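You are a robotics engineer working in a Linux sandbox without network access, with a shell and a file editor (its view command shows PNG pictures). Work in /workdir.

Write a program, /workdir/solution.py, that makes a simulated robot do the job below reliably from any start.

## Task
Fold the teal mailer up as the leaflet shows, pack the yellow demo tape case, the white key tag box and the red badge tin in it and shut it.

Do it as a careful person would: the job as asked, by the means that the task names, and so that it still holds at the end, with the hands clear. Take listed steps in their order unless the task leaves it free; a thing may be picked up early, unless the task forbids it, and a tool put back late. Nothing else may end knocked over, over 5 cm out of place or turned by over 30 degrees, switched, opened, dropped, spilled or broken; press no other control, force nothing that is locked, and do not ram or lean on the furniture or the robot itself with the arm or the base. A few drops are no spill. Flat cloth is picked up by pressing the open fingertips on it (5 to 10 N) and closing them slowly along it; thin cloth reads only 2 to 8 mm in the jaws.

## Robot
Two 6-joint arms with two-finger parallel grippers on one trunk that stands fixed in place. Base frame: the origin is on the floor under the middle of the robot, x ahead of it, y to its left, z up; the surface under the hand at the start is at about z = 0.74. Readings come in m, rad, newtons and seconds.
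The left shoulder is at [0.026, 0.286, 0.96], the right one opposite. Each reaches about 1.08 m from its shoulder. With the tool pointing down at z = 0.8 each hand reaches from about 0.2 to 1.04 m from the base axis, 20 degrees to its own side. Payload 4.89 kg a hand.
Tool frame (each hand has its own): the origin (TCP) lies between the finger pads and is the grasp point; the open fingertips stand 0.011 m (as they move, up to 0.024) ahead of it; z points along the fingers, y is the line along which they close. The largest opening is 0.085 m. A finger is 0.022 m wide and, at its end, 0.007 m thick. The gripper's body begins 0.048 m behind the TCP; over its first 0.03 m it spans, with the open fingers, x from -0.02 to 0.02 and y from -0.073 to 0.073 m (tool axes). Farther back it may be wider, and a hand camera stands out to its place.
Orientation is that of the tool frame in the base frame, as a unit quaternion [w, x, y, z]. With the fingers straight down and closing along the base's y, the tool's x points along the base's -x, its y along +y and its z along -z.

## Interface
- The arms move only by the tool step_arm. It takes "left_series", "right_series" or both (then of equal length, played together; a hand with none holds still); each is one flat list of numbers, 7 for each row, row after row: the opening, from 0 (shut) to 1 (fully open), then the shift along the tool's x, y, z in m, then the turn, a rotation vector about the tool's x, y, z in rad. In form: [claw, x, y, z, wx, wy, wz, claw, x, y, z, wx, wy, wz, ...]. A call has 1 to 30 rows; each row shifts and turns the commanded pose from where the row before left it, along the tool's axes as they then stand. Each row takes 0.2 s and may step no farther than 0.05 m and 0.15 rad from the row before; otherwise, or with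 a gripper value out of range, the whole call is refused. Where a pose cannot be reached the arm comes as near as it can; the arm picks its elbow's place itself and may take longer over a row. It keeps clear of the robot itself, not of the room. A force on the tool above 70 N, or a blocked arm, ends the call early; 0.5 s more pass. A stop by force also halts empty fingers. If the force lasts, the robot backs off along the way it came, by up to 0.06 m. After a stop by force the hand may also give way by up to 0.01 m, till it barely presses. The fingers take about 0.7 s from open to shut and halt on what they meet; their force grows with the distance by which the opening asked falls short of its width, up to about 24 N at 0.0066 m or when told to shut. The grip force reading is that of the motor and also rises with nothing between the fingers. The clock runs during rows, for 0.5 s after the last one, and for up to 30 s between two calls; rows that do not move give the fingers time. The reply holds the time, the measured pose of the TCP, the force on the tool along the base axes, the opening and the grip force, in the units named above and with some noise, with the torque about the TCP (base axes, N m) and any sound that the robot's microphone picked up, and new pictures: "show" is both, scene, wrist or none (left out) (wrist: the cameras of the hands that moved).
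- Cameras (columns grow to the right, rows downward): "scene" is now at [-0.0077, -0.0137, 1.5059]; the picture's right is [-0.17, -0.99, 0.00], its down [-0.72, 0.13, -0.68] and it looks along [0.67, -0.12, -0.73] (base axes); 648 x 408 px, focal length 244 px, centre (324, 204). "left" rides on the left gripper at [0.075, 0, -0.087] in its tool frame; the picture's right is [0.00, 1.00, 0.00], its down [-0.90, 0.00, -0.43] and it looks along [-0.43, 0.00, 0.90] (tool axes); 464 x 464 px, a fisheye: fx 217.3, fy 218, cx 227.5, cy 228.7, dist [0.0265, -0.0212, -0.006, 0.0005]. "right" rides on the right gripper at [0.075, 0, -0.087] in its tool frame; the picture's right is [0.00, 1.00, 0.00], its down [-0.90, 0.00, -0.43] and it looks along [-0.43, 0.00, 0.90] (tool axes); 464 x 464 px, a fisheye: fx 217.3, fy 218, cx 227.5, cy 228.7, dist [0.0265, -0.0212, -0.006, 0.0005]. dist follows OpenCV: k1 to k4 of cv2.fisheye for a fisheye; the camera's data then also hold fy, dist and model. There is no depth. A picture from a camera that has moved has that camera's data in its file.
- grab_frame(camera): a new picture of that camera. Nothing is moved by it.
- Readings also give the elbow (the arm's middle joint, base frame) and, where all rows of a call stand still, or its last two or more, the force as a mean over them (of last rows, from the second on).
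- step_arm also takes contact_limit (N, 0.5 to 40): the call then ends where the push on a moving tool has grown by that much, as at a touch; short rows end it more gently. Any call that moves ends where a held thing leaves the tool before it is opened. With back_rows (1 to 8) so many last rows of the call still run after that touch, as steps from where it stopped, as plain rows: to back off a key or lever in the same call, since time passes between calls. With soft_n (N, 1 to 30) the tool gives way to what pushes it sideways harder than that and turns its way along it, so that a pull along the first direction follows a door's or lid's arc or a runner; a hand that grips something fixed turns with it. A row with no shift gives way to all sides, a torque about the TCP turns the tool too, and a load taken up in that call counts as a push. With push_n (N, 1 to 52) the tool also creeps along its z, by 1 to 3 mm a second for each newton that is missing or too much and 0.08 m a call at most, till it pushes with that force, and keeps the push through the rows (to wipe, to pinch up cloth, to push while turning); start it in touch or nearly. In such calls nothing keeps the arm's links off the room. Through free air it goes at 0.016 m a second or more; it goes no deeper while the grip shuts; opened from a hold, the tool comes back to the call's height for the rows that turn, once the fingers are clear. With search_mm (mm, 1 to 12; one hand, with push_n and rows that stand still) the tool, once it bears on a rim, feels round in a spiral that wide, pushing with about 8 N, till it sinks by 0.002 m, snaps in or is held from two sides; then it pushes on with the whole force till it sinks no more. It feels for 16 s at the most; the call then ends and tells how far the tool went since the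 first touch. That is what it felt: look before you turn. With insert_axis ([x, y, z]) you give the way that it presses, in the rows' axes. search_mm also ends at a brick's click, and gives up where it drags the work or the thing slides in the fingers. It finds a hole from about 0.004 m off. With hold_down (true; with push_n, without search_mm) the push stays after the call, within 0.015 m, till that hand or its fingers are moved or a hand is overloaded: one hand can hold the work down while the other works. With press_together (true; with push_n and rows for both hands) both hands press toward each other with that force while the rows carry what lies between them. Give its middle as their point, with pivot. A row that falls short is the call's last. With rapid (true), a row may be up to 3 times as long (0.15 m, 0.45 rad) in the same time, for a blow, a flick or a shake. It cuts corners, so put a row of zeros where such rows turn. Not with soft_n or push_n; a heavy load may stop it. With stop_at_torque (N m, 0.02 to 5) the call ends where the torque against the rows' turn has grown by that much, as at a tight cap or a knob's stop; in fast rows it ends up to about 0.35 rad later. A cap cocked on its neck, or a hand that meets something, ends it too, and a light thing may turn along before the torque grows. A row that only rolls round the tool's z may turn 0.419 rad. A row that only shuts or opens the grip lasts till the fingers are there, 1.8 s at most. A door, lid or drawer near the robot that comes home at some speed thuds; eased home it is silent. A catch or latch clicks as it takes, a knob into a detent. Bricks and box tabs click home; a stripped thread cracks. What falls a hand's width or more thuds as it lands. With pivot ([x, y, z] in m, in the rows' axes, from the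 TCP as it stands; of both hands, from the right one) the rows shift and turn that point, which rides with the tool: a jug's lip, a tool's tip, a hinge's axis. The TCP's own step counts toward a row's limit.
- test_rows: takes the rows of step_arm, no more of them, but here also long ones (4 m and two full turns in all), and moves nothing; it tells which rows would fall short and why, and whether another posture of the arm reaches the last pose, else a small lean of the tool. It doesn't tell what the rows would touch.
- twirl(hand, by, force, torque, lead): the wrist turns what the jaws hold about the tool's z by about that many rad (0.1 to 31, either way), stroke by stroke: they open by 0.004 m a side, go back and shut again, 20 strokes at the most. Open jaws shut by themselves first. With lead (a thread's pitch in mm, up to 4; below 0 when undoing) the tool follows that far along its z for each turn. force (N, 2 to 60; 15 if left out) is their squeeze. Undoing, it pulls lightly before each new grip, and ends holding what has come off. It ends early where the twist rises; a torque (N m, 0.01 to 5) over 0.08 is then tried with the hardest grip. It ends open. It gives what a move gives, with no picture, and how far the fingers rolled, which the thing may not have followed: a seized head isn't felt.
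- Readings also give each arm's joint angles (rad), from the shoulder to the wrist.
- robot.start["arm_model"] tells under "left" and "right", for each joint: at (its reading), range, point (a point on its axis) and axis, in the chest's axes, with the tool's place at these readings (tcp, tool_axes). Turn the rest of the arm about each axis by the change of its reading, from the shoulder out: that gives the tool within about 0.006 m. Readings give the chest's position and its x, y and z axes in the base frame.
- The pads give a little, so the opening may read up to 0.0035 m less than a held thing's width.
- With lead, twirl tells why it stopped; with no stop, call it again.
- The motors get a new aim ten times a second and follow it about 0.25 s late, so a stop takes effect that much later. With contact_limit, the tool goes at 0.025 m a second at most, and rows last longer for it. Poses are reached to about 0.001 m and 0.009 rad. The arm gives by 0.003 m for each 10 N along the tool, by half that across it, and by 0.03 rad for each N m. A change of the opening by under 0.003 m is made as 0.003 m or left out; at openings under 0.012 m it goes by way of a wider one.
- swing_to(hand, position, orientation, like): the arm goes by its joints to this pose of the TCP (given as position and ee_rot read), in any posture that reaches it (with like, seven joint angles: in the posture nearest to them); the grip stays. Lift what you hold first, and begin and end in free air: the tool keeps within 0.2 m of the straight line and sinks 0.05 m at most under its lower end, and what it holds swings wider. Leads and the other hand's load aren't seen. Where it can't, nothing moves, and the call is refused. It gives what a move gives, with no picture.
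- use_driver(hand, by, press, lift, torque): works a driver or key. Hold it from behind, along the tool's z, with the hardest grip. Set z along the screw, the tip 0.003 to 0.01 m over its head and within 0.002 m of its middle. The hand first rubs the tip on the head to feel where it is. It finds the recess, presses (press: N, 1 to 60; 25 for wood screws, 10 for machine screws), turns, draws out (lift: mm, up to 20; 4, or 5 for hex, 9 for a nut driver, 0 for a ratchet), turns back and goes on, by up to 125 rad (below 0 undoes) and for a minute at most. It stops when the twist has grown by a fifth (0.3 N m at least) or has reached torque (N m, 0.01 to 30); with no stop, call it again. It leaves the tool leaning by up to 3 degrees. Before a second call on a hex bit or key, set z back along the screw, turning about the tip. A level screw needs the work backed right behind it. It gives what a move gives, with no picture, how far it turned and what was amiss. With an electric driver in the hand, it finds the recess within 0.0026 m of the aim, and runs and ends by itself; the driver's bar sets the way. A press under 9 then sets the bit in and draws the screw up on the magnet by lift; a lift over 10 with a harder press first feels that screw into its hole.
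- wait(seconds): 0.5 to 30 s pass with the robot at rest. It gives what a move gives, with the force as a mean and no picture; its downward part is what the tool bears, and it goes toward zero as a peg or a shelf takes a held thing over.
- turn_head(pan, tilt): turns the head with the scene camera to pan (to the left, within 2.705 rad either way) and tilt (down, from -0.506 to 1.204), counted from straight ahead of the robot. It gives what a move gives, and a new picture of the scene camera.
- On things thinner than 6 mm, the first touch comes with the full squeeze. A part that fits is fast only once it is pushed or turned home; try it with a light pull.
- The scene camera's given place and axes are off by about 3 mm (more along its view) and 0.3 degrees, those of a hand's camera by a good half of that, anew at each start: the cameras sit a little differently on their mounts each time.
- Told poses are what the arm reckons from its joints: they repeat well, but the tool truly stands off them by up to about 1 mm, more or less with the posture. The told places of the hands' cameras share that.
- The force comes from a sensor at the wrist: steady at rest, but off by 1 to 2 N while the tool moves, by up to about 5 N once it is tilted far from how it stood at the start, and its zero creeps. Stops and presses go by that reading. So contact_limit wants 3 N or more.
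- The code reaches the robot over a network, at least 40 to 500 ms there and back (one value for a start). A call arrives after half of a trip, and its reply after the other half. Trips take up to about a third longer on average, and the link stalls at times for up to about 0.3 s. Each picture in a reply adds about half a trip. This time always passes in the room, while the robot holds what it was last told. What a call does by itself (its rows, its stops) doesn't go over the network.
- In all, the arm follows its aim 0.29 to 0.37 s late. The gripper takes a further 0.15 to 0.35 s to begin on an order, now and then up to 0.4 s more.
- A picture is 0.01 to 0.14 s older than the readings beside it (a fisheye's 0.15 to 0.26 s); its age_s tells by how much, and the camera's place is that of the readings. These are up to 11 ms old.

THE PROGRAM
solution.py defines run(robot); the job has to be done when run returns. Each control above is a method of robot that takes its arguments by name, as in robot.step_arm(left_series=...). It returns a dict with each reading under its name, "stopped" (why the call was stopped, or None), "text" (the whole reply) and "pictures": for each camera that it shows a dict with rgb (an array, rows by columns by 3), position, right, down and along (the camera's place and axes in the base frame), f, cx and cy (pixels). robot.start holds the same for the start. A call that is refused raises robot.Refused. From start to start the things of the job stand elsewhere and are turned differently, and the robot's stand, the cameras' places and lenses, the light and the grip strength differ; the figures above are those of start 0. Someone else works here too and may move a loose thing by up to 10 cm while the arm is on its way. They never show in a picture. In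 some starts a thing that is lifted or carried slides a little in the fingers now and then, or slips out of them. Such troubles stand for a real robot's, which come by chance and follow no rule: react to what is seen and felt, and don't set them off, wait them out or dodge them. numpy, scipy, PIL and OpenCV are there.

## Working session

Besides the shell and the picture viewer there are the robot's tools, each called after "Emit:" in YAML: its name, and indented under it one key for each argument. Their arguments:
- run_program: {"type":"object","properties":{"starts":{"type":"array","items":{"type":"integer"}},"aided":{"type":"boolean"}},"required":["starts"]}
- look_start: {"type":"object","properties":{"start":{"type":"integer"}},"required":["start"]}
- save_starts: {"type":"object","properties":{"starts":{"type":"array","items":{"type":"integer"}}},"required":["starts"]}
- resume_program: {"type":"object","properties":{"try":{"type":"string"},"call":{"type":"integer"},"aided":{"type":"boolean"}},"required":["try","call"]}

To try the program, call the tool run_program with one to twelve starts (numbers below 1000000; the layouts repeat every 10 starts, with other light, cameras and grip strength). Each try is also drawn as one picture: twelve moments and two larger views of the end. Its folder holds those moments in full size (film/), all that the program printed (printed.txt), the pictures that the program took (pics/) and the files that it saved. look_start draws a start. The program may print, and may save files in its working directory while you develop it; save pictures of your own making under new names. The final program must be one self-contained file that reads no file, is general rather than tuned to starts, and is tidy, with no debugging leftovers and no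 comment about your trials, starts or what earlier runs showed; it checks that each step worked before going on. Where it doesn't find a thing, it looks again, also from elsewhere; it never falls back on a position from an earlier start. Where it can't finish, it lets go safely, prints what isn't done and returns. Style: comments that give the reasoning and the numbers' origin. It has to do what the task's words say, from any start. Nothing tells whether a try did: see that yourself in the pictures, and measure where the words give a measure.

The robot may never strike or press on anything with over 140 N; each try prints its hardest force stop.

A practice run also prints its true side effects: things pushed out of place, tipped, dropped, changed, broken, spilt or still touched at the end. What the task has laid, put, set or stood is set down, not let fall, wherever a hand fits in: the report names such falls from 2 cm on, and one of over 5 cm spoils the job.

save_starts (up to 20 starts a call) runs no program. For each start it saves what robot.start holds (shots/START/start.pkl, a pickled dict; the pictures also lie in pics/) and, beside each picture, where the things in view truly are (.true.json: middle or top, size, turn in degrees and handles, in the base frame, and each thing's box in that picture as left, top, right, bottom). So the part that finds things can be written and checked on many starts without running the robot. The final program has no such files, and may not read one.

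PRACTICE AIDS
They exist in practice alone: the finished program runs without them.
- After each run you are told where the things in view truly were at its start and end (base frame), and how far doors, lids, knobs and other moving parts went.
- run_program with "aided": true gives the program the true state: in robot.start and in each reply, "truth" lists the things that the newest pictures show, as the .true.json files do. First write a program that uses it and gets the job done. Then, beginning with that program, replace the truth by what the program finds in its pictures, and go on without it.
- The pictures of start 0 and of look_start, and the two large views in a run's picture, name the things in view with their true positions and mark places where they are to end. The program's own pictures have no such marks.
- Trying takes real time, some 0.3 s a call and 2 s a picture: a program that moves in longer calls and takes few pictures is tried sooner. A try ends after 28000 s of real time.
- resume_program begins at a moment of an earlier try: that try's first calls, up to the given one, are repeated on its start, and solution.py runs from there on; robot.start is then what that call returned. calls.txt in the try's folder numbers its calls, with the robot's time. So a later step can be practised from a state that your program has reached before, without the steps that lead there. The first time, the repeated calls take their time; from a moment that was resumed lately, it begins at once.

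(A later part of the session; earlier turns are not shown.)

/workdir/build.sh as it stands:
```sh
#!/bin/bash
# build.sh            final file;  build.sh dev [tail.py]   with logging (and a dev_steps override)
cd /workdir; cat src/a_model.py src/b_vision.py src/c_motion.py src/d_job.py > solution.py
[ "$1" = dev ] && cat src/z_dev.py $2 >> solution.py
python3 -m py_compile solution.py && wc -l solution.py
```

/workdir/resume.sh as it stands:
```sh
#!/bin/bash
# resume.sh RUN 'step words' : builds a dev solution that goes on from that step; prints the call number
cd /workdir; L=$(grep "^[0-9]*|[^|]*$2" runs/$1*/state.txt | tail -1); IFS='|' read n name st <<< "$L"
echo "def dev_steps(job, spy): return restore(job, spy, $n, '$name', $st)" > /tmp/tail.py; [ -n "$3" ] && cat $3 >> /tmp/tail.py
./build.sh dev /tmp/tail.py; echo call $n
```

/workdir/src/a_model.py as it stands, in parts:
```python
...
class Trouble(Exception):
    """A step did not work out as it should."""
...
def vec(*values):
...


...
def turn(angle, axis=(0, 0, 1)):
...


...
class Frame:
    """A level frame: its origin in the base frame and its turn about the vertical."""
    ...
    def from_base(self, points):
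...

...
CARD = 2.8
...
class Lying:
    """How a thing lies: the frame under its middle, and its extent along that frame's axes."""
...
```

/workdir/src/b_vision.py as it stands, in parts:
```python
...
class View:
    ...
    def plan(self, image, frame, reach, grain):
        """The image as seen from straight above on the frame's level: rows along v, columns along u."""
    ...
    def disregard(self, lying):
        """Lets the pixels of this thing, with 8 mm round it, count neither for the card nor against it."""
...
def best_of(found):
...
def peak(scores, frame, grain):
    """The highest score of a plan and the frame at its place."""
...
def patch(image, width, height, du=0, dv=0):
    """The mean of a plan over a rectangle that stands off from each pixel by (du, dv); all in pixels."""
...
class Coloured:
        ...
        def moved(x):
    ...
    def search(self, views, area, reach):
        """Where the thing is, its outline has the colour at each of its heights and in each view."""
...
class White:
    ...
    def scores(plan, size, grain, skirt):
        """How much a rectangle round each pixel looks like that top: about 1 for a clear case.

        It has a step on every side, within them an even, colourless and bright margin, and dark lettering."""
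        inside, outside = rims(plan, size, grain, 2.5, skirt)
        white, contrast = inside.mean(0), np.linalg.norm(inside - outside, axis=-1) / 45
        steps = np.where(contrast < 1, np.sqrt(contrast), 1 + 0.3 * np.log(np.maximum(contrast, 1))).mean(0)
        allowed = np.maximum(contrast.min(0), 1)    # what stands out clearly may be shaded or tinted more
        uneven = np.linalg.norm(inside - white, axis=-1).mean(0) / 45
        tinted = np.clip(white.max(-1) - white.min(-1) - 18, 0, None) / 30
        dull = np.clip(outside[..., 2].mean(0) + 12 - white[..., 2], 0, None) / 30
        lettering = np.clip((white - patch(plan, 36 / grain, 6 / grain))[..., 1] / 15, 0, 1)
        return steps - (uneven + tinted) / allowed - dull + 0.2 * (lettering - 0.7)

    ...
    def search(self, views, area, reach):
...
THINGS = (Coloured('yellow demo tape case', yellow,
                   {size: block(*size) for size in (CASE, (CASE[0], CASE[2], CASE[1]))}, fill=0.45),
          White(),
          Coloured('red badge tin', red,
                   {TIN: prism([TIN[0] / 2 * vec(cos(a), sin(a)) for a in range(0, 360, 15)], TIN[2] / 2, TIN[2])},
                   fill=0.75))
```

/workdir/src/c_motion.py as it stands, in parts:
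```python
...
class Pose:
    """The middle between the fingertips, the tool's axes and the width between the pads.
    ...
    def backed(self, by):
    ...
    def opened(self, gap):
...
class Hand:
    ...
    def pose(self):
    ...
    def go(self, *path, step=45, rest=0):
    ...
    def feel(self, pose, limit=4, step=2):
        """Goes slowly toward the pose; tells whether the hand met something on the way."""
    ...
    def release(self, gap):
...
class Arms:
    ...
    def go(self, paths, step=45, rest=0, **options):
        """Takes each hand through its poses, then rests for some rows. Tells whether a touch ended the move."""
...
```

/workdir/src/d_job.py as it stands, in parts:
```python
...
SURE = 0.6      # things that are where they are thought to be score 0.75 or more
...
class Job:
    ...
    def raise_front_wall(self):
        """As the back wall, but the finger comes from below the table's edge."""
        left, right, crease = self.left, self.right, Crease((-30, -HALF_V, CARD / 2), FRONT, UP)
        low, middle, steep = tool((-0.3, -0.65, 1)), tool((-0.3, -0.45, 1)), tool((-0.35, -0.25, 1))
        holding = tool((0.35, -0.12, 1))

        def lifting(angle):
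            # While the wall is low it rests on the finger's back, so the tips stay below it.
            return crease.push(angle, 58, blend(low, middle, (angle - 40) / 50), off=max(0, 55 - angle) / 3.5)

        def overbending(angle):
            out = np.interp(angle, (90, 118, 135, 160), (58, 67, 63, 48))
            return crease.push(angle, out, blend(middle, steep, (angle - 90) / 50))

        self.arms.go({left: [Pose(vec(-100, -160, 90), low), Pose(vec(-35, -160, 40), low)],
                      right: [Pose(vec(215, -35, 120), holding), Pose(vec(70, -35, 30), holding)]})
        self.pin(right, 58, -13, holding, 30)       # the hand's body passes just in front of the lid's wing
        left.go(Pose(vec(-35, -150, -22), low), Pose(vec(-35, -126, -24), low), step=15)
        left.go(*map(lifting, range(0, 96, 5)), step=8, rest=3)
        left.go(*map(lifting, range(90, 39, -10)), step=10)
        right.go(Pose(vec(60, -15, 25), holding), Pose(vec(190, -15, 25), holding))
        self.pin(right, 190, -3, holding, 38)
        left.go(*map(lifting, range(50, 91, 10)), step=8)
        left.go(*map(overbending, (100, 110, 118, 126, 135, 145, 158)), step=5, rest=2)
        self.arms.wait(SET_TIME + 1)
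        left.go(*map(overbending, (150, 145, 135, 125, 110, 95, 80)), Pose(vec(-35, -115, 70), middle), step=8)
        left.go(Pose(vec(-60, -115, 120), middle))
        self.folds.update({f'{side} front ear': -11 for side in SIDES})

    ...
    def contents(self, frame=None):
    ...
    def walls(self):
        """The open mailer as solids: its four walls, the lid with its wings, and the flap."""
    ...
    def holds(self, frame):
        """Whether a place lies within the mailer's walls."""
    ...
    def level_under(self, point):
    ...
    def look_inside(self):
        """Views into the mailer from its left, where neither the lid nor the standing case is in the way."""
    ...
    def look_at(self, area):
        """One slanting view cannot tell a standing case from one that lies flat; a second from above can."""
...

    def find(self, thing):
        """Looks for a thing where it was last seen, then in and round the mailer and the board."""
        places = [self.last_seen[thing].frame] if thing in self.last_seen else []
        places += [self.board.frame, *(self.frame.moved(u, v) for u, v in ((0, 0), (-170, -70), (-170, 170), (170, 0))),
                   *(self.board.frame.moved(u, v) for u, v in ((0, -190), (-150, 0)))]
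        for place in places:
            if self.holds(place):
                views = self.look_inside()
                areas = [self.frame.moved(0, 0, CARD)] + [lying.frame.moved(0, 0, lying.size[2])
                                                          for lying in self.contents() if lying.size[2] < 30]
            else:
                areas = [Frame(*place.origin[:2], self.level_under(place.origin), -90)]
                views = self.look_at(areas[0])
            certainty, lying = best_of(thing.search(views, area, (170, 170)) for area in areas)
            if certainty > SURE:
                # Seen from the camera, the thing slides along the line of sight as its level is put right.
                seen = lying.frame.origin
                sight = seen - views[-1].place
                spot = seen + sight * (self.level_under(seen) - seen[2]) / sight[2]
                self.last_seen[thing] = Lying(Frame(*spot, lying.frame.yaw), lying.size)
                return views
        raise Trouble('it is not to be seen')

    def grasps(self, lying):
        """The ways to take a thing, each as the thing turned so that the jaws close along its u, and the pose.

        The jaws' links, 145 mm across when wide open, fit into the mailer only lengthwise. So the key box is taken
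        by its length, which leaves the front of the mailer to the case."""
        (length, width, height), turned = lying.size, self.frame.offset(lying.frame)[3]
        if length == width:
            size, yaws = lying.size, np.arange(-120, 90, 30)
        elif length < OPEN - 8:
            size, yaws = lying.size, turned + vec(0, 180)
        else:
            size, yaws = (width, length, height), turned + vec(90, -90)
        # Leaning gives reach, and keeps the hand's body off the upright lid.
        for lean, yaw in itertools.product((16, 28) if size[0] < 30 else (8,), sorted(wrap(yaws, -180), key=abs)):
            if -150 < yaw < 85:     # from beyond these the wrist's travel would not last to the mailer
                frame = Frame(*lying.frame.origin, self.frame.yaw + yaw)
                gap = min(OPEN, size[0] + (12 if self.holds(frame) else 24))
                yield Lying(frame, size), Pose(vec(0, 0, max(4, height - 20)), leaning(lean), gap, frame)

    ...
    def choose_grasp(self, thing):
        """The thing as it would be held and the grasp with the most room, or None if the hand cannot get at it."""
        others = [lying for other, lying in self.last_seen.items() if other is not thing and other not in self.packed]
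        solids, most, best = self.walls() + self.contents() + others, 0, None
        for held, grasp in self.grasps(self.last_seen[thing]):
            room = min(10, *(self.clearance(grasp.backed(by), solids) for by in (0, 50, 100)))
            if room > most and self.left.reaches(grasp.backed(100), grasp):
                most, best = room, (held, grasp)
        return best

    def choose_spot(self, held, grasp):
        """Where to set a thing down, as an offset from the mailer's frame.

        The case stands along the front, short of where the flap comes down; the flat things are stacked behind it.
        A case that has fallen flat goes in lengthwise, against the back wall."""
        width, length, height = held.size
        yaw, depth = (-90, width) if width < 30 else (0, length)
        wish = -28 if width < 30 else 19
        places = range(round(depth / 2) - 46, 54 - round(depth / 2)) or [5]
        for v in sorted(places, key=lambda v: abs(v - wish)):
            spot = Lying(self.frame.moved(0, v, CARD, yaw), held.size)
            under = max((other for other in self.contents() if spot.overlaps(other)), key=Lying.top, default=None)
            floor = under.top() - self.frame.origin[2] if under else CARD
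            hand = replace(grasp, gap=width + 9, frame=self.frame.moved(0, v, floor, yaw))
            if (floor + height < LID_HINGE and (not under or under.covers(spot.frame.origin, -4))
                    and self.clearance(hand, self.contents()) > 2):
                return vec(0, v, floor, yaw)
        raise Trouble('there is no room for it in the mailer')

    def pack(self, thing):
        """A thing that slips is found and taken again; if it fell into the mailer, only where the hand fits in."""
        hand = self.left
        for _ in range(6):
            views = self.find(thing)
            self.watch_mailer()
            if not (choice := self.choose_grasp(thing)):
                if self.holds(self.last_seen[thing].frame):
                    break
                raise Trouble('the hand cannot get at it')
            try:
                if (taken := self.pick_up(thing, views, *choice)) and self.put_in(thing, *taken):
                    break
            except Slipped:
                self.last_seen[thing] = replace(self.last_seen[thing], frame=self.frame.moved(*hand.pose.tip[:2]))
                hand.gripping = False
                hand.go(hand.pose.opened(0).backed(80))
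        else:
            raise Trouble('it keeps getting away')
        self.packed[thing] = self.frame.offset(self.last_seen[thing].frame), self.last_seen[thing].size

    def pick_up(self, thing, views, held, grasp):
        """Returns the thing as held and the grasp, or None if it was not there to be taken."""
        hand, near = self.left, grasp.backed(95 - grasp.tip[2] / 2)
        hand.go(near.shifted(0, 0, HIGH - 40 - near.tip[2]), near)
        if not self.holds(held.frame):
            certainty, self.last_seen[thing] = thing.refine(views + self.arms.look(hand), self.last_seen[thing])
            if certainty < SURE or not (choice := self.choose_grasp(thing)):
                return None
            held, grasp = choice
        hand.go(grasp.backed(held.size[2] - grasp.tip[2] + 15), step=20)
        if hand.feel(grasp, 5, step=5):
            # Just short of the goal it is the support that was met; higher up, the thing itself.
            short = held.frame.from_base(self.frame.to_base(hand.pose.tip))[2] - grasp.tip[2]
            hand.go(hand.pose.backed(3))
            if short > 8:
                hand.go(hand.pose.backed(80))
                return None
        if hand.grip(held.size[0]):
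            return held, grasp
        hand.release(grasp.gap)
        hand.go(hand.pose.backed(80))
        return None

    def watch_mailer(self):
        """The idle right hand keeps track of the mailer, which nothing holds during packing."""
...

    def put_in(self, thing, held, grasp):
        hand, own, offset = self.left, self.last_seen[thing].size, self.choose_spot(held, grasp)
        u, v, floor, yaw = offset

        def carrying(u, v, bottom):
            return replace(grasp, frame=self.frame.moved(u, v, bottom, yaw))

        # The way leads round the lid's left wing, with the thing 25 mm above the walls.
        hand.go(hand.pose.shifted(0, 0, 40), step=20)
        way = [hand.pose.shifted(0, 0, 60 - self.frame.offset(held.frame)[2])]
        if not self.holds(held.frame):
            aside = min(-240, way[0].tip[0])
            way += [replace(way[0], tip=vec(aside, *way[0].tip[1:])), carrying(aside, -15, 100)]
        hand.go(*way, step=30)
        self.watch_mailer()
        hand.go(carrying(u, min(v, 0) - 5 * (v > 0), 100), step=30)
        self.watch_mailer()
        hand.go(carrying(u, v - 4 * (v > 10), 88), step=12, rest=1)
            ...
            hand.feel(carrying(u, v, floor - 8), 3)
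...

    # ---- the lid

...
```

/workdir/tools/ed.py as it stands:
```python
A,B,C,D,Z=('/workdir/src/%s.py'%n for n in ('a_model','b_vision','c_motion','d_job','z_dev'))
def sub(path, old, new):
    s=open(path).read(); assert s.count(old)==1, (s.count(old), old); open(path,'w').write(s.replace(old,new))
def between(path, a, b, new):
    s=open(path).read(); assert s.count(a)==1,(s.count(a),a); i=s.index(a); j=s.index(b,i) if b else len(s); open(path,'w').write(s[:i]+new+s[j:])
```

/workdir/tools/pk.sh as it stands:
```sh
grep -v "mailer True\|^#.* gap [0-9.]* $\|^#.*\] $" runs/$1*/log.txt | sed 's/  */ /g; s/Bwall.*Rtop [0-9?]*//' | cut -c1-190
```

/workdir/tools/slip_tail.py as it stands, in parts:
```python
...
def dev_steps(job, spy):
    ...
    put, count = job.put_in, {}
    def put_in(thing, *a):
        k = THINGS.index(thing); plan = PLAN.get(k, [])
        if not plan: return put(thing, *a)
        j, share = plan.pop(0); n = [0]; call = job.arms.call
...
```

View /workdir/pics/s.png

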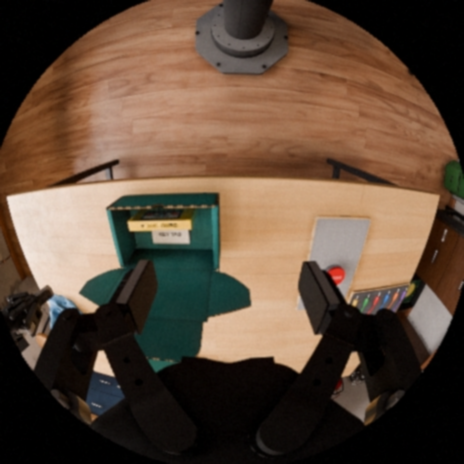

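```bash
cd /workdir && cat > /tmp/e.py <<'E'
exec(open('/workdir/tools/ed.py').read())
sub(B,"- dull + 0.2 * (lettering - 0.7)","- dull + 0.2 * lettering - 0.32")
sub(B,"about 1 for a clear case","0.7 or more if it is that top")
between(D,'    def find(self, thing):','    def grasps(','''    def stray(self, view):
        """A frame on the mailer's floor where there is something besides the packed things, or None."""
        for lying in self.contents():
            view.disregard(lying)
        floor, grain = self.frame.moved(0, 0, CARD + 10), 2
        uncovered = view.plan(np.float32(view.teal < -0.5), floor, (80, 50), grain)
        share, frame = peak(patch(uncovered, 30 / grain, 30 / grain), floor, grain)
        return frame.moved(0, 0, -10) if share > 0.8 else None

    def find(self, thing):
        """Looks for a thing where it was last seen, then in and round the mailer and the board.

        Returns the views that show it; none if it lies in the mailer so askew that only its presence is seen."""
        places = [self.last_seen[thing].frame] if thing in self.last_seen else []
        places += [self.board.frame, *(self.frame.moved(u, v) for u, v in ((0, 0), (-170, -70), (-170, 170), (170, 0))),
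                   *(self.board.frame.moved(u, v) for u, v in ((0, -190), (-150, 0)))]
        for place in places:
            if inside := self.holds(place):
                views = self.look_inside()
                areas = [self.frame.moved(0, 0, CARD)] + [lying.frame.moved(0, 0, lying.size[2])
                                                          for lying in self.contents() if lying.size[2] < 30]
            else:
                areas = [Frame(*place.origin[:2], self.level_under(place.origin), -90)]
                views = self.look_at(areas[0])
            certainty, lying = best_of(thing.search(views, area, (90, 60) if inside else (170, 170)) for area in areas)
            seen = lying.frame.origin
            if certainty > SURE and self.edge.from_base(seen)[1] > 0:
                # Seen from the camera, the thing slides along the line of sight as its level is put right.
                sight = seen - views[-1].place
                spot = seen + sight * (self.level_under(seen) - seen[2]) / sight[2]
                self.last_seen[thing] = Lying(Frame(*spot, lying.frame.yaw), lying.size)
                return views
            if inside and (spot := self.stray(views[-1])):
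                self.last_seen[thing] = Lying(spot, lying.size)
                return []
        raise Trouble('it is not to be seen')

''')
sub(D,"        solids, most, best = self.walls() + self.contents() + others, 0, None\n",
"""        solids, best = self.walls() + self.contents() + others, None
        most = -3 if self.holds(self.last_seen[thing].frame) else 0     # the mailer gives way to a finger's graze
""")
between(D,'    def pack(self, thing):','    def pick_up(','''    def pack(self, thing):
        """Ends when the thing is seen in the mailer. One that slips is found and taken again, where the hand fits in."""
        hand, set_down = self.left, False
        for _ in range(7):
            views = self.find(thing)
            self.watch_mailer()
            lying = self.last_seen[thing]
            choice = views and not (set_down and self.holds(lying.frame)) and self.choose_grasp(thing)
            if not choice:
                if not self.holds(lying.frame):
                    raise Trouble('the hand cannot get at it')
                self.packed[thing] = self.frame.offset(lying.frame), lying.size
                return
            try:
                if taken := self.pick_up(thing, views, *choice):
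                    self.put_in(*taken)
                    set_down = True
                    self.last_seen[thing] = replace(lying, frame=self.frame)
            except Slipped:
                self.last_seen[thing] = replace(lying, frame=self.frame.moved(*hand.pose.tip[:2]))
                hand.gripping = False
                hand.go(hand.pose.opened(0).backed(80))
        raise Trouble('it keeps getting away')

''')
sub(D,'''    def put_in(self, thing, held, grasp):
        hand, own, offset = self.left, self.last_seen[thing].size, self.choose_spot(held, grasp)
        u, v, floor, yaw = offset

        def carrying(u, v, bottom):''','''    def put_in(self, held, grasp):
        hand, (v, floor, yaw) = self.left, self.choose_spot(held, grasp)

        def carrying(u, v, bottom):''')
between(D,"        hand.go(carrying(u, min(v, 0)","    # ---- the lid",'''        hand.go(carrying(0, min(v, 0) - 5 * (v > 0), 100), step=30)
        self.watch_mailer()
        for place in (v, v + 8, v - 8):
            hand.go(carrying(0, place - 4 * (place > 10), 88), step=12, rest=1)
            if not hand.feel(carrying(0, place, floor + 12), 5, step=5):
                hand.feel(carrying(0, place, floor - 8), 3)
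            # A thing that has slid down in the fingers lands a little early; on a wall or the case, 35 mm or more.
            if hand.pose.tip[2] - grasp.tip[2] < floor + 28:
                break
        else:
            raise Trouble('it does not go down into the mailer')
        hand.release(held.size[0] + 9)
        hand.go(hand.pose.backed(100 - 0.6 * grasp.tip[2]), step=15)

''')
sub(D,'''"""Where to set a thing down, as an offset from the mailer's frame.''','''"""Where to set a thing down, midway between the side walls: its v, the height of its support and its turn.''')
sub(D,"return vec(0, v, floor, yaw)","return v, floor, yaw")
sub(D,'''        self.arms.go({left: [Pose(vec(-100, -160, 90), low)''','''        if self.edge.from_base(self.frame.origin)[1] > 70:
            raise Trouble('the front wall no longer hangs over the table edge')
        self.arms.go({left: [Pose(vec(-100, -160, 90), low)''')
sub('/workdir/tools/slip_tail.py',"""    def put_in(thing, *a):
        k = THINGS.index(thing);""","""    def put_in(*a):
        k = len(job.packed); thing = THINGS[k];""")
s=open('/workdir/tools/slip_tail.py').read().replace('put(thing, *a)','put(*a)'); open('/workdir/tools/slip_tail.py','w').write(s)
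E
python3 /tmp/e.py; ./build.sh; awk 'length>120{print FILENAME": "FNR}' src/[a-d]*.py; grep "pack the yellow" runs/062_start52/state.txt | cut -c1-30
```

```text
1559 solution.py
src/d_job.py: 587
179|pack the yellow demo tape 
```

```bash
cd /workdir && cat > /tmp/e.py <<'E'
exec(open('/workdir/tools/ed.py').read())
sub(D,"((0, 0), (-170, -70), (-170, 170), (170, 0))),","((0, 0), (-170, -70), (-170, 170))),")
sub(D,'''"""Ends when the thing is seen in the mailer. One that slips is found and taken again, where the hand fits in."""''','''"""Ends when the thing is seen in the mailer. One that slips is taken again, wherever the hand fits in."""''')
E
python3 /tmp/e.py; (echo "PLAN = {0: [(3,1.0)], 1: [(3,1.0)], 2: [(2,0.85)]}; STEPS = 5"; cat tools/slip_tail.py) > /tmp/t7.py; ./resume.sh 049_start37 'pack the yellow' /tmp/t7.py
```

```text
1718 solution.py
call 231
```

Emit:
resume_program:
  try: "049_start37"
  call: 231
  aided: true

```text
start 37: the program ran to its end; ended at 1070 s after 263 calls; force stops 0; side effects: order tape was dropped, not set down; order tag was dropped, not set down; order tin was dropped, not set down; yellow demo tape case was let fall 8 cm into its place; white key tag box was let fall 9 cm into its place; red badge tin was let fall 9 cm into its place; picture: runs/063_start37/film.png
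truly, at the start (base frame, m): teal mailer middle [0.726, -0.141, 0.741], turned -103.0 degrees; yellow demo tape case middle [0.89, 0.175, 0.783], turned -90.0 degrees; teal mailer inside top [0.73, -0.142, 0.743], turned -103.0 degrees; white key tag box middle [0.68, 0.166, 0.757], turned 101.0 degrees; red badge tin middle [0.81, 0.175, 0.758], turned -90.0 degrees; teal mailer right front ear middle [0.609, -0.234, 0.741], turned to -0.0 degrees (shut 90.0, open 0.0); teal mailer front wall middle [0.634, -0.12, 0.741], turned to 0.0 degrees (shut 90.0, open 0.0); teal mailer right outer wall middle [0.697, -0.267, 0.741], turned to -0.0 degrees (shut 90.0, open 0.0); teal mailer right wall top middle [0.688, -0.305, 0.741], turned to 0.0 degrees (shut 90.0, open 0.0); teal mailer left front ear middle [0.661, -0.007, 0.741], turned to -0.0 degrees (shut 90.0, open 0.0); teal mailer right inner wall middle [0.68, -0.342, 0.741], turned to 0.0 degrees (shut 90.0, open 0.0); order board middle [0.8, 0.175, 0.744], turned -90.0 degrees; teal mailer left outer wall middle [0.755, -0.016, 0.741], turned to -0.0 degrees (shut 90.0, open 0.0); teal mailer right back ear middle [0.791, -0.276, 0.741], turned to 0.0 degrees (shut 90.0, open 0.0); teal mailer back wall middle [0.818, -0.163, 0.741], turned to -0.0 degrees (shut 90.0, open 0.0); teal mailer left inner wall middle [0.772, 0.06, 0.741], turned to 0.0 degrees (shut 90.0, open 0.0)
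truly, at the end (base frame, m): teal mailer right wall top middle [0.698, -0.27, 0.812], turned to 92.6 degrees (shut 90.0, open 0.0); teal mailer left wall top middle [0.701, -0.09, 0.813], turned to 88.6 degrees (shut 90.0, open 0.0); teal mailer right outer wall middle [0.698, -0.273, 0.777], turned to 89.6 degrees (shut 90.0, open 0.0); teal mailer left outer wall middle [0.701, -0.086, 0.777], turned to 89.6 degrees (shut 90.0, open 0.0); teal mailer right lid wing middle [0.699, -0.262, 0.787], turned to 89.3 degrees (shut 90.0, open 0.0); teal mailer left lid wing middle [0.701, -0.097, 0.787], turned to 89.3 degrees (shut 90.0, open 0.0); order board middle [0.8, 0.175, 0.744], turned -90.0 degrees; teal mailer lid middle [0.7, -0.18, 0.813], turned to 88.6 degrees (shut 90.0, open 0.0); teal mailer back wall middle [0.758, -0.181, 0.777], turned to 90.7 degrees (shut 90.0, open 0.0); teal mailer tuck flap middle [0.643, -0.179, 0.782], turned to 91.0 degrees (shut 90.0, open 0.0); teal mailer front wall middle [0.64, -0.179, 0.777], turned to 89.3 degrees (shut 90.0, open 0.0); yellow patch plug middle [0.912, 0.278, 0.754], turned -90.0 degrees; blue t-shirt middle [1.027, -0.573, 0.774], its own corners (two of the hem, then the upper outer ends) [[1.027, -0.642, 0.742], [1.027, -0.586, 0.741], [1.121, -0.546, 0.741], [0.945, -0.633, 0.745]], the middle of its top edge [1.032, -0.482, 0.741], 21% lying open; green patch plug middle [0.912, 0.318, 0.754], turned -90.0 degrees; red patch plug middle [0.912, 0.358, 0.754], turned -90.0 degrees; yellow patch lead middle [1.045, 0.278, 0.752]
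truly, parts that move: teal mailer right front ear turns from 90 (shut) to 0 (open) degrees: -0 at the start, -0 to 89.6 on the way, 89.5 at the end; teal mailer front wall turns from 90 (shut) to 0 (open) degrees: 0 at the start, 0 to 90.3 on the way, 89.3 at the end; teal mailer right outer wall turns from 90 (shut) to 0 (open) degrees: -0 at the start, -0 to 90 on the way, 89.6 at the end; teal mailer right wall top turns from 90 (shut) to 0 (open) degrees: 0 at the start, 0 to 93.9 on the way, 92.6 at the end; teal mailer left front ear turns from 90 (shut) to 0 (open) degrees: -0 at the start, -0 to 89.6 on the way, 89.5 at the end; teal mailer right inner wall turns from 90 (shut) to 0 (open) degrees: 0 at the start, 0 to 86.8 on the way, 86.8 at the end; teal mailer left outer wall turns from 90 (shut) to 0 (open) degrees: -0 at the start, -0 to 89.9 on the way, 89.6 at the end; teal mailer right back ear turns from 90 (shut) to 0 (open) degrees: 0 at the start, 0 to 89.6 on the way, 89.6 at the end
The mailer is folded, packed and shut.
```

```bash
cd /workdir; grep -v "mailer True" runs/063*/log.txt | sed 's/  */ /g; s/Bwall.*Rtop [0-9?]*//' | cut -c1-150 | sed -n '/SLIP yellow/,/fold the wings/p' | grep -v "^#.*\] $" | head -90
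```

```text
== SLIP yellow demo tape case 3 1.0
 V #270 search yellow demo tape case 0.93 err [-1.1 -5.5 0. 1.8] (109, 17, 69) tilt 0 0.1s
#275 t645 l [-13.2 -28.1 119.8] F [ 0.9 -0.3 1. ] gap 28.8 
#276 t647 l [ -3.6 -28.6 85.3] F [ 1.1 -1.3 0.7] gap 28.8 
#277 t649 l [ 6.2 -27.9 51.3] F [ 1. -1.2 0.9] gap 28.8 
#278 t652 l [ 6.1 -28. 51.8] F [ 0.7 -1.5 1.1] gap 17.2 
 ~ truth yellow demo tape case [ 662. -177. 778.] -> [ 661. -177. 817.] -90.0 tilt 0
#279 t653 l [ 6. -28.3 91.4] F [ 1.2 -1. -0.3] gap 17.2 
 ~ truth yellow demo tape case [ 661. -177. 817.] -> [ 661. -177. 874.] -90.0 tilt 0
#280 t654 l [ 5.9 -28.6 148.8] F [ 1. -1.2 -0.3] gap 17.2 
#284 t658 l [ 0.5 -28. 149.1] F [ 1.1 -0.7 -0.5] gap 17.2 
 ~ truth yellow demo tape case [ 662. -171. 874.] -> [ 662. -171. 862.] -90.0 tilt 0
#288 t663 l [ -0. -27.7 136.5] F [ 0.9 -1. -0.1] gap 16.7 
 ~ truth yellow demo tape case [ 662. -171. 862.] -> [ 662. -172. 789.] -90.0 tilt 0
#289 t667 l [ 0.3 -27.5 63.8] F [ 1. -0.4 -0.2] gap 16.7 
#290 t670 l [ 0.7 -27.4 51.6] F [ 0.8 -1.2 1.1] gap 16.7 stopped in row 8 (left hand): TOUCH
#291 t672 l [ 0.6 -27.4 52. ] F [ 0.9 -1.2 1. ] gap 26.0 
#292 t674 l [-19.4 -27.9 119.8] F [ 0.5 -0.8 0.5] gap 26.0 
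 V #299 search yellow demo tape case 0.93 err [-1.1 -5.3 0. 0.6] (109, 17, 69) tilt 0 0.1s
 S  [('case', [-4.0, -25.0, 37.0], 0, 0), ('box', [-342.0, -7.0, 17.0], 191, 0), ('tin', [-351.0, 123.0, 18.0], 0, 0)]
== pack the white key tag box
#304 t691 l [-231.5 -120.7 288.9] F [ 0.5 -0.5 0.1] gap 85.1 
#307 t695 l [-341.9 -10.7 289.2] F [ 0.3 -0.8 -0.1] gap 85.1 
 V #309 search white key tag box 1.03 err [-0. -1.9 0.5 2. ] (74, 40, 17) tilt 0 2.9s
#314 t705 l [-338.3 -23.1 105.6] F [ 0.2 -0.6 1.2] gap 85.1 
 V #316 refine white key tag box 0.99 err [ 1.5 -2. 0.5 2. ] (74, 40, 17) tilt 0 0.4s
#318 t710 l [-340.1 -12.2 40.8] F [-0.1 -0.9 0.5] gap 85.1 
#319 t712 l [-341. -8.8 12.6] F [ 0.2 -0.6 0.7] gap 85.1 
#320 t714 l [-341.4 -8.4 12.2] F [ 0.1 -0.7 0.4] gap 73.7 
 ~ truth white key tag box [680. 164. 758.] -> [680. 164. 799.] 101.0 tilt 2
#321 t715 l [-341.6 -8.6 52.8] F [-0.3 -1.3 -0.4] gap 73.7 
 ~ truth white key tag box [680. 164. 799.] -> [673. 165. 849.] 88.0 tilt 2
#322 t717 l [-341.3 -15.1 102.9] F [ 0.6 -1.2 -0.2] gap 73.7 
 ~ truth white key tag box [674. 165. 849.] -> [ 681. -176. 850.] 88.0 tilt 2
#326 t724 l [ -0.5 -6.3 103.6] F [ 0.1 -1.2 0.2] gap 73.7 
 ~ truth white key tag box [ 681. -176. 850.] -> [ 703. -176. 751.] 94.0 tilt 0
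#330 t729 l [-0.5 13.6 96. ] F [ 0.4 -1.1 0.6] gap 85.1 heard: thud
== SLIP white key tag box 3 1.0
 V #341 search white key tag box 1.16 err [ 0.1 -1.3 0. -0.2] (74, 40, 17) tilt 0 1.8s
#346 t756 l [ 2. 0.9 99.4] F [-0.2 -1.1 0.6] gap 85.1 
#347 t758 l [ 1.7 10.3 35.4] F [ 0.9 -0.4 0.3] gap 85.1 
#348 t760 l [ 0.6 14.4 7.3] F [ 0.2 -0.6 0.3] gap 85.1 
#349 t763 l [ 0.8 14.1 7. ] F [ 0. -0.9 0.2] gap 72.8 
 ~ truth white key tag box [ 703. -178. 752.] -> [ 703. -177. 790.] 94.0 tilt 0
#350 t764 l [ 0.5 13.9 45.9] F [ 0.1 -0.5 -0.4] gap 72.8 
 ~ truth white key tag box [ 703. -177. 790.] -> [ 703. -177. 848.] 94.0 tilt 0
#351 t765 l [ 0.5 14. 103.5] F [ 1. -0.5 -0.3] gap 72.8 
 ~ truth white key tag box [ 703. -178. 848.] -> [ 684. -177. 848.] 90.0 tilt 0
#355 t770 l [ -0.1 -5. 103.1] F [ 0. -0.2 0.4] gap 72.8 
 ~ truth white key tag box [ 684. -177. 848.] -> [ 705. -177. 836.] 90.0 tilt 0
#359 t774 l [-0.1 15.7 91.8] F [ 0.9 -1.3 0.1] gap 72.8 
 ~ truth white key tag box [ 705. -177. 836.] -> [ 709. -177. 763.] 90.0 tilt 0
#360 t778 l [ 0.2 19.7 18.3] F [ 0.3 -1.1 0.5] gap 72.8 
#361 t781 l [ 0.5 19.6 7.1] F [ 0.9 -1.2 1.1] gap 72.8 stopped in row 8 (left hand): TOUCH
#362 t783 l [ 0.5 20.1 7.3] F [-0.1 -0.8 0.6] gap 82.7 
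#363 t785 l [ -0. 6. 103.2] F [-0.2 -0.3 0.1] gap 82.7 
 V #370 search white key tag box 1.27 err [ 0.4 -0.8 0. -0.2] (74, 40, 17) tilt 0 2.1s
 S  [('case', [-5.0, -25.0, 37.0], 0, 0), ('box', [1.0, 20.0, 11.0], 180, 0), ('tin', [-352.0, 121.0, 18.0], 0, 0)]
== pack the red badge tin
#375 t808 l [-240.8 11.6 288.9] F [-0.7 -0.7 0.1] gap 84.7 
#378 t812 l [-349.6 120.9 290.3] F [ 0.1 -0.1 -0.1] gap 84.7 
 V #380 search red badge tin 0.99 err [ 0.1 -0.4 0. -0. ] (54, 54, 18) tilt 0 0.1s
#385 t820 l [-350.7 108.9 106. ] F [ 1. -0.9 0.8] gap 78.1 
 V #387 refine red badge tin 0.99 err [ 0.1 -0.4 0. -0. ] (54, 54, 18) tilt 0 0.0s
#389 t825 l [-351.3 117.8 42.6] F [ 0.3 -0.4 1.4] gap 78.1 
#390 t827 l [-350.9 122.3 14.5] F [ 0.7 -1. 0.4] gap 78.1 
#391 t829 l [-350.9 121.9 14.1] F [ 0.8 -1.1 -0.1] gap 54.3 
 ~ truth red badge tin [810. 174. 758.] -> [811. 174. 798.] -90.0 tilt 0
#392 t831 l [-351.1 122.4 53.7] F [ 0.7 -0.4 -0.4] gap 54.3 
 ~ truth red badge tin [811. 174. 798.] -> [676. 175. 849.] -90.0 tilt 0
#393 t833 l [-351.8 -12.5 104.9] F [ 0.5 -1.2 -0.3] gap 54.3 
 ~ truth red badge tin [676. 175. 849.] -> [ 709. -124. 752.] -100.0 tilt 180
#397 t840 l [-58.7 -7.3 113.3] F [ 0.5 -1. -0.1] gap 84.7 
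== SLIP red badge tin 2 0.85
 V #408 search red badge tin 0.00 err [-113.4 -173.5 -0.5 -0. ] (54, 54, 18) tilt 180 0.3s
 V #408 search red badge tin 0.00 err [-108. -177.5 16.5 0. ] (54, 54, 18) tilt 180 0.3s
 S  [('case', [-5.0, -25.0, 37.0], 0, 0), ('box', [12.0, 21.0, 11.0], 183, 0), ('tin', [-52.0, 20.0, 12.0], -10, 180)]
== fold the wings and the flap of the lid
```

```bash
cd /workdir && cp -r src bak/src_063 && ./build.sh && cp solution.py bak/final_064.py
```

```text
1559 solution.py
```

Emit:
run_program:
  starts: [54,55,56]

```text
start 54: the program ran to its end; ended at 872 s after 416 calls; force stops 0; side effects: none; picture: runs/064_start54/film.png
truly, at the start (base frame, m): teal mailer middle [0.774, -0.175, 0.741], turned -131.0 degrees; yellow demo tape case middle [0.89, 0.125, 0.783], turned -90.0 degrees; teal mailer inside top [0.777, -0.177, 0.743], turned -131.0 degrees; white key tag box middle [0.689, 0.08, 0.757], turned -114.0 degrees; red badge tin middle [0.81, 0.125, 0.758], turned -90.0 degrees; teal mailer right inner wall middle [0.638, -0.329, 0.741], turned to 0.0 degrees (shut 90.0, open 0.0); teal mailer right wall top middle [0.663, -0.301, 0.741], turned to 0.0 degrees (shut 90.0, open 0.0); teal mailer right front ear middle [0.628, -0.2, 0.741], turned to -0.0 degrees (shut 90.0, open 0.0); teal mailer right outer wall middle [0.689, -0.271, 0.741], turned to -0.0 degrees (shut 90.0, open 0.0); order board middle [0.8, 0.125, 0.744], turned -90.0 degrees; teal mailer right back ear middle [0.767, -0.323, 0.741], turned to 0.0 degrees (shut 90.0, open 0.0); teal mailer front wall middle [0.704, -0.112, 0.741], turned to 0.0 degrees (shut 90.0, open 0.0); teal mailer left front ear middle [0.782, -0.026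, 0.741], turned to -0.0 degrees (shut 90.0, open 0.0); teal mailer back wall middle [0.846, -0.237, 0.741], turned to -0.0 degrees (shut 90.0, open 0.0)
truly, at the end (base frame, m): teal mailer left wall top middle [0.705, -0.113, 0.812], turned to 92.1 degrees (shut 90.0, open 0.0); teal mailer right wall top middle [0.707, -0.294, 0.812], turned to 92.5 degrees (shut 90.0, open 0.0); teal mailer left outer wall middle [0.705, -0.11, 0.777], turned to 89.6 degrees (shut 90.0, open 0.0); teal mailer left lid wing middle [0.706, -0.121, 0.787], turned to 89.4 degrees (shut 90.0, open 0.0); teal mailer right outer wall middle [0.707, -0.297, 0.777], turned to 89.6 degrees (shut 90.0, open 0.0); teal mailer right lid wing middle [0.707, -0.286, 0.787], turned to 89.7 degrees (shut 90.0, open 0.0); order board middle [0.8, 0.125, 0.744], turned -90.0 degrees; teal mailer lid middle [0.707, -0.204, 0.813], turned to 88.6 degrees (shut 90.0, open 0.0); teal mailer back wall middle [0.765, -0.203, 0.777], turned to 90.7 degrees (shut 90.0, open 0.0); teal mailer tuck flap middle [0.65, -0.204, 0.782], turned to 91.0 degrees (shut 90.0, open 0.0); teal mailer front wall middle [0.647, -0.204, 0.777], turned to 89.4 degrees (shut 90.0, open 0.0); yellow patch plug middle [0.912, 0.228, 0.754], turned -90.0 degrees; green patch plug middle [0.912, 0.268, 0.754], turned -90.0 degrees; blue t-shirt middle [1.027, -0.623, 0.774], its own corners (two of the hem, then the upper outer ends) [[1.027, -0.692, 0.742], [1.027, -0.636, 0.741], [1.121, -0.596, 0.741], [0.945, -0.683, 0.745]], the middle of its top edge [1.032, -0.532, 0.741], 21% lying open; red patch plug middle [0.912, 0.308, 0.754], turned -90.0 degrees; yellow patch lead middle [1.045, 0.228, 0.752]
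truly, parts that move: teal mailer right inner wall turns from 90 (shut) to 0 (open) degrees: 0 at the start, 0 to 99.3 on the way, 86.9 at the end; teal mailer right wall top turns from 90 (shut) to 0 (open) degrees: 0 at the start, -1.1 to 99.6 on the way, 92.5 at the end; teal mailer right front ear turns from 90 (shut) to 0 (open) degrees: -0 at the start, -18.5 to 163.3 on the way, 89.5 at the end; teal mailer right outer wall turns from 90 (shut) to 0 (open) degrees: -0 at the start, -0 to 90.3 on the way, 89.6 at the end; teal mailer right back ear turns from 90 (shut) to 0 (open) degrees: 0 at the start, -75.4 to 149.7 on the way, 89.5 at the end; teal mailer front wall turns from 90 (shut) to 0 (open) degrees: 0 at the start, -2.3 to 144.7 on the way, 89.4 at the end; teal mailer left front ear turns from 90 (shut) to 0 (open) degrees: -0 at the start, -18.5 to 168.7 on the way, 89.5 at the end; teal mailer back wall turns from 90 (shut) to 0 (open) degrees: -0 at the start, -1 to 161.6 on the way, 90.7 at the end
The mailer is folded, packed and shut.

start 55: the program ran to its end; ended at 928 s after 411 calls; force stops 0; side effects: none; picture: runs/064_start55/film.png
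truly, at the start (base frame, m): teal mailer middle [0.738, -0.207, 0.741], turned -96.0 degrees; yellow demo tape case middle [0.89, 0.125, 0.783], turned -90.0 degrees; teal mailer inside top [0.742, -0.208, 0.743], turned -96.0 degrees; white key tag box middle [0.689, 0.133, 0.757], turned 85.0 degrees; red badge tin middle [0.81, 0.125, 0.758], turned -90.0 degrees; teal mailer right wall top middle [0.72, -0.374, 0.741], turned to 0.0 degrees (shut 90.0, open 0.0); teal mailer right inner wall middle [0.716, -0.412, 0.741], turned to 0.0 degrees (shut 90.0, open 0.0); teal mailer right outer wall middle [0.724, -0.336, 0.741], turned to -0.0 degrees (shut 90.0, open 0.0); teal mailer right front ear middle [0.633, -0.313, 0.741], turned to -0.0 degrees (shut 90.0, open 0.0); order board middle [0.8, 0.125, 0.744], turned -90.0 degrees; teal mailer right back ear middle [0.818, -0.333, 0.741], turned to 0.0 degrees (shut 90.0, open 0.0); teal mailer front wall middle [0.644, -0.198, 0.741], turned to 0.0 degrees (shut 90.0, open 0.0); teal mailer back wall middle [0.832, -0.217, 0.741], turned to -0.0 degrees (shut 90.0, open 0.0); green patch plug middle [0.912, 0.268, 0.754], turned -90.0 degrees; red patch plug middle [0.912, 0.308, 0.754], turned -90.0 degrees; yellow patch plug middle [0.912, 0.228, 0.754], turned -90.0 degrees
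truly, at the end (base frame, m): teal mailer middle [0.815, -0.201, 0.741], turned -89.0 degrees; yellow demo tape case middle [0.782, -0.2, 0.777], turned -90.0 degrees; teal mailer right lid wing middle [0.813, -0.283, 0.826], turned to 90.0 degrees (shut 90.0, open 0.0); teal mailer left lid wing middle [0.81, -0.119, 0.826], turned to 90.7 degrees (shut 90.0, open 0.0); teal mailer right wall top middle [0.816, -0.291, 0.812], turned to 92.2 degrees (shut 90.0, open 0.0); teal mailer left wall top middle [0.814, -0.11, 0.812], turned to 91.5 degrees (shut 90.0, open 0.0); order board middle [0.8, 0.125, 0.744], turned -90.0 degrees; teal mailer right outer wall middle [0.816, -0.294, 0.777], turned to 89.6 degrees (shut 90.0, open 0.0); teal mailer left outer wall middle [0.814, -0.107, 0.777], turned to 89.6 degrees (shut 90.0, open 0.0); teal mailer right inner wall middle [0.816, -0.287, 0.777], turned to 87.2 degrees (shut 90.0, open 0.0); teal mailer lid middle [0.828, -0.2, 0.847], turned to 52.1 degrees (shut 90.0, open 0.0); teal mailer tuck flap middle [0.754, -0.201, 0.867], turned to 65.2 degrees (shut 90.0, open 0.0); yellow patch plug middle [0.912, 0.228, 0.754], turned -90.0 degrees; teal mailer back wall middle [0.874, -0.2, 0.777], turned to 90.5 degrees (shut 90.0, open 0.0); blue t-shirt middle [1.027, -0.623, 0.774], its own corners (two of the hem, then the upper outer ends) [[1.027, -0.692, 0.742], [1.027, -0.636, 0.741], [1.121, -0.596, 0.741], [0.945, -0.683, 0.745]], the middle of its top edge [1.032, -0.532, 0.741], 21% lying open; green patch plug middle [0.912, 0.268, 0.754], turned -90.0 degrees
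truly, parts that move: teal mailer right wall top turns from 90 (shut) to 0 (open) degrees: 0 at the start, -1.2 to 99.4 on the way, 92.2 at the end; teal mailer right inner wall turns from 90 (shut) to 0 (open) degrees: 0 at the start, 0 to 109.9 on the way, 87.2 at the end; teal mailer right outer wall turns from 90 (shut) to 0 (open) degrees: -0 at the start, -0 to 90.3 on the way, 89.6 at the end; teal mailer right front ear turns from 90 (shut) to 0 (open) degrees: -0 at the start, -25.7 to 165.9 on the way, 89.5 at the end; teal mailer right back ear turns from 90 (shut) to 0 (open) degrees: 0 at the start, -76.6 to 147 on the way, 89.5 at the end; teal mailer front wall turns from 90 (shut) to 0 (open) degrees: 0 at the start, -2.6 to 147.4 on the way, 90.3 at the end; teal mailer back wall turns from 90 (shut) to 0 (open) degrees: -0 at the start, -1.2 to 162 on the way, 90.5 at the end; teal mailer left outer wall turns from 90 (shut) to 0 (open) degrees: -0 at the start, -0 to 90.3 on the way, 89.6 at the end
Could not shut the lid: the lid does not stay folded.
Not done: shut the lid

start 56: the program ran to its end; ended at 813 s after 391 calls; force stops 0; side effects: none; picture: runs/064_start56/film.png
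truly, at the start (base frame, m): teal mailer middle [0.582, -0.121, 0.741], turned -76.0 degrees; yellow demo tape case middle [0.74, 0.225, 0.783], turned -90.0 degrees; teal mailer inside top [0.586, -0.12, 0.743], turned -76.0 degrees; white key tag box middle [0.547, 0.192, 0.757], turned -73.0 degrees; red badge tin middle [0.66, 0.225, 0.758], turned -90.0 degrees; yellow patch plug middle [0.762, 0.328, 0.754], turned -90.0 degrees; green patch plug middle [0.762, 0.368, 0.754], turned -90.0 degrees; order board middle [0.65, 0.225, 0.744], turned -90.0 degrees; red patch plug middle [0.762, 0.408, 0.754], turned -90.0 degrees; blue patch plug middle [0.762, 0.448, 0.754], turned -90.0 degrees; teal mailer front wall middle [0.49, -0.143, 0.741], turned to 0.0 degrees (shut 90.0, open 0.0); teal mailer right front ear middle [0.52, -0.256, 0.741], turned to -0.0 degrees (shut 90.0, open 0.0); yellow patch lead middle [0.895, 0.328, 0.752]; teal mailer right outer wall middle [0.613, -0.246, 0.741], turned to -0.0 degrees (shut 90.0, open 0.0); green patch lead middle [0.895, 0.368, 0.752]; orange patch plug middle [0.762, 0.488, 0.754], turned -90.0 degrees
truly, at the end (base frame, m): teal mailer left wall top middle [0.694, -0.033, 0.812], turned to 91.6 degrees (shut 90.0, open 0.0); teal mailer right wall top middle [0.691, -0.213, 0.812], turned to 92.8 degrees (shut 90.0, open 0.0); teal mailer left outer wall middle [0.694, -0.029, 0.777], turned to 89.6 degrees (shut 90.0, open 0.0); teal mailer left lid wing middle [0.695, -0.041, 0.787], turned to 89.6 degrees (shut 90.0, open 0.0); teal mailer right outer wall middle [0.691, -0.216, 0.777], turned to 89.6 degrees (shut 90.0, open 0.0); teal mailer right lid wing middle [0.692, -0.205, 0.787],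 turned to 90.2 degrees (shut 90.0, open 0.0); order board middle [0.65, 0.225, 0.744], turned -90.0 degrees; teal mailer lid middle [0.693, -0.123, 0.813], turned to 88.7 degrees (shut 90.0, open 0.0); blue t-shirt middle [0.877, -0.523, 0.774], its own corners (two of the hem, then the upper outer ends) [[0.877, -0.592, 0.742], [0.877, -0.536, 0.741], [0.971, -0.496, 0.741], [0.795, -0.583, 0.745]], the middle of its top edge [0.882, -0.432, 0.741], 21% lying open; teal mailer back wall middle [0.751, -0.124, 0.777], turned to 90.6 degrees (shut 90.0, open 0.0); yellow patch plug middle [0.762, 0.328, 0.754], turned -90.0 degrees; teal mailer tuck flap middle [0.636, -0.122, 0.782], turned to 90.9 degrees (shut 90.0, open 0.0); teal mailer front wall middle [0.633, -0.122, 0.777], turned to 89.5 degrees (shut 90.0, open 0.0); green patch plug middle [0.762, 0.368, 0.754], turned -90.0 degrees; yellow patch lead middle [0.895, 0.328, 0.752]; green patch lead middle [0.895, 0.368, 0.752]
truly, parts that move: teal mailer front wall turns from 90 (shut) to 0 (open) degrees: 0 at the start, -2.7 to 148.4 on the way, 89.5 at the end; teal mailer right front ear turns from 90 (shut) to 0 (open) degrees: -0 at the start, -27.8 to 165.1 on the way, 89.5 at the end; teal mailer right outer wall turns from 90 (shut) to 0 (open) degrees: -0 at the start, -0 to 90.3 on the way, 89.6 at the end; teal mailer right lid wing turns from 90 (shut) to 0 (open) degrees: 0 at the start, 0 to 153.5 on the way, 90.2 at the end; teal mailer right back ear turns from 90 (shut) to 0 (open) degrees: 0 at the start, -76 to 147.3 on the way, 89.5 at the end; teal mailer lid turns from 90 (shut) to 0 (open) degrees: -0 at the start, -2.8 to 88.7 on the way, 88.7 at the end; teal mailer back wall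 turns from 90 (shut) to 0 (open) degrees: -0 at the start, -1.1 to 161.8 on the way, 90.6 at the end; teal mailer left lid wing turns from 90 (shut) to 0 (open) degrees: 0 at the start, 0 to 153 on the way, 89.6 at the end
The mailer is folded, packed and shut.
```

View /workdir/runs/064_start55/film.png

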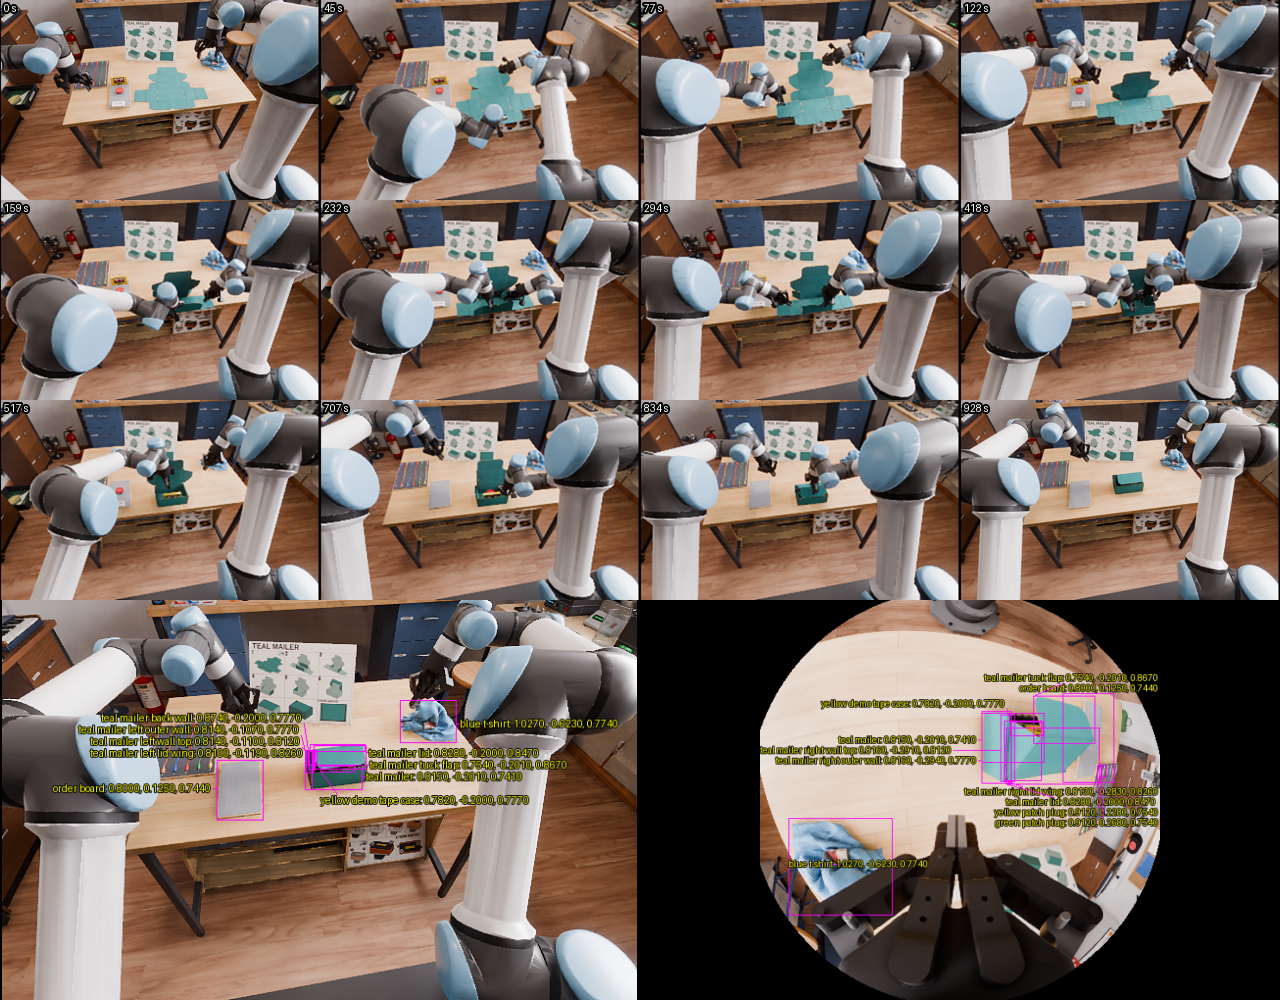

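```bash
cd /workdir && ls runs/064_start55 runs/064_start55/pics | tail -30; tail -75 runs/064_start55/calls.txt | cut -c1-100 | paste - - - | column -t -s $'\t'
```

```text
368_left.json
368_left.png
375_left.json
375_left.png
376_right.json
376_right.png
382_right.json
382_right.png
391_right.json
391_right.png
403_right.json
403_right.png
410_left.json
410_left.png
411_right.json
411_right.png
418_left.json
418_left.png
435_left.json
435_left.png
436_right.json
436_right.png
446_left.json
446_left.png
447_right.json
447_right.png
456_left.json
456_left.png
457_right.json
457_right.pngbash: column: command not found
```

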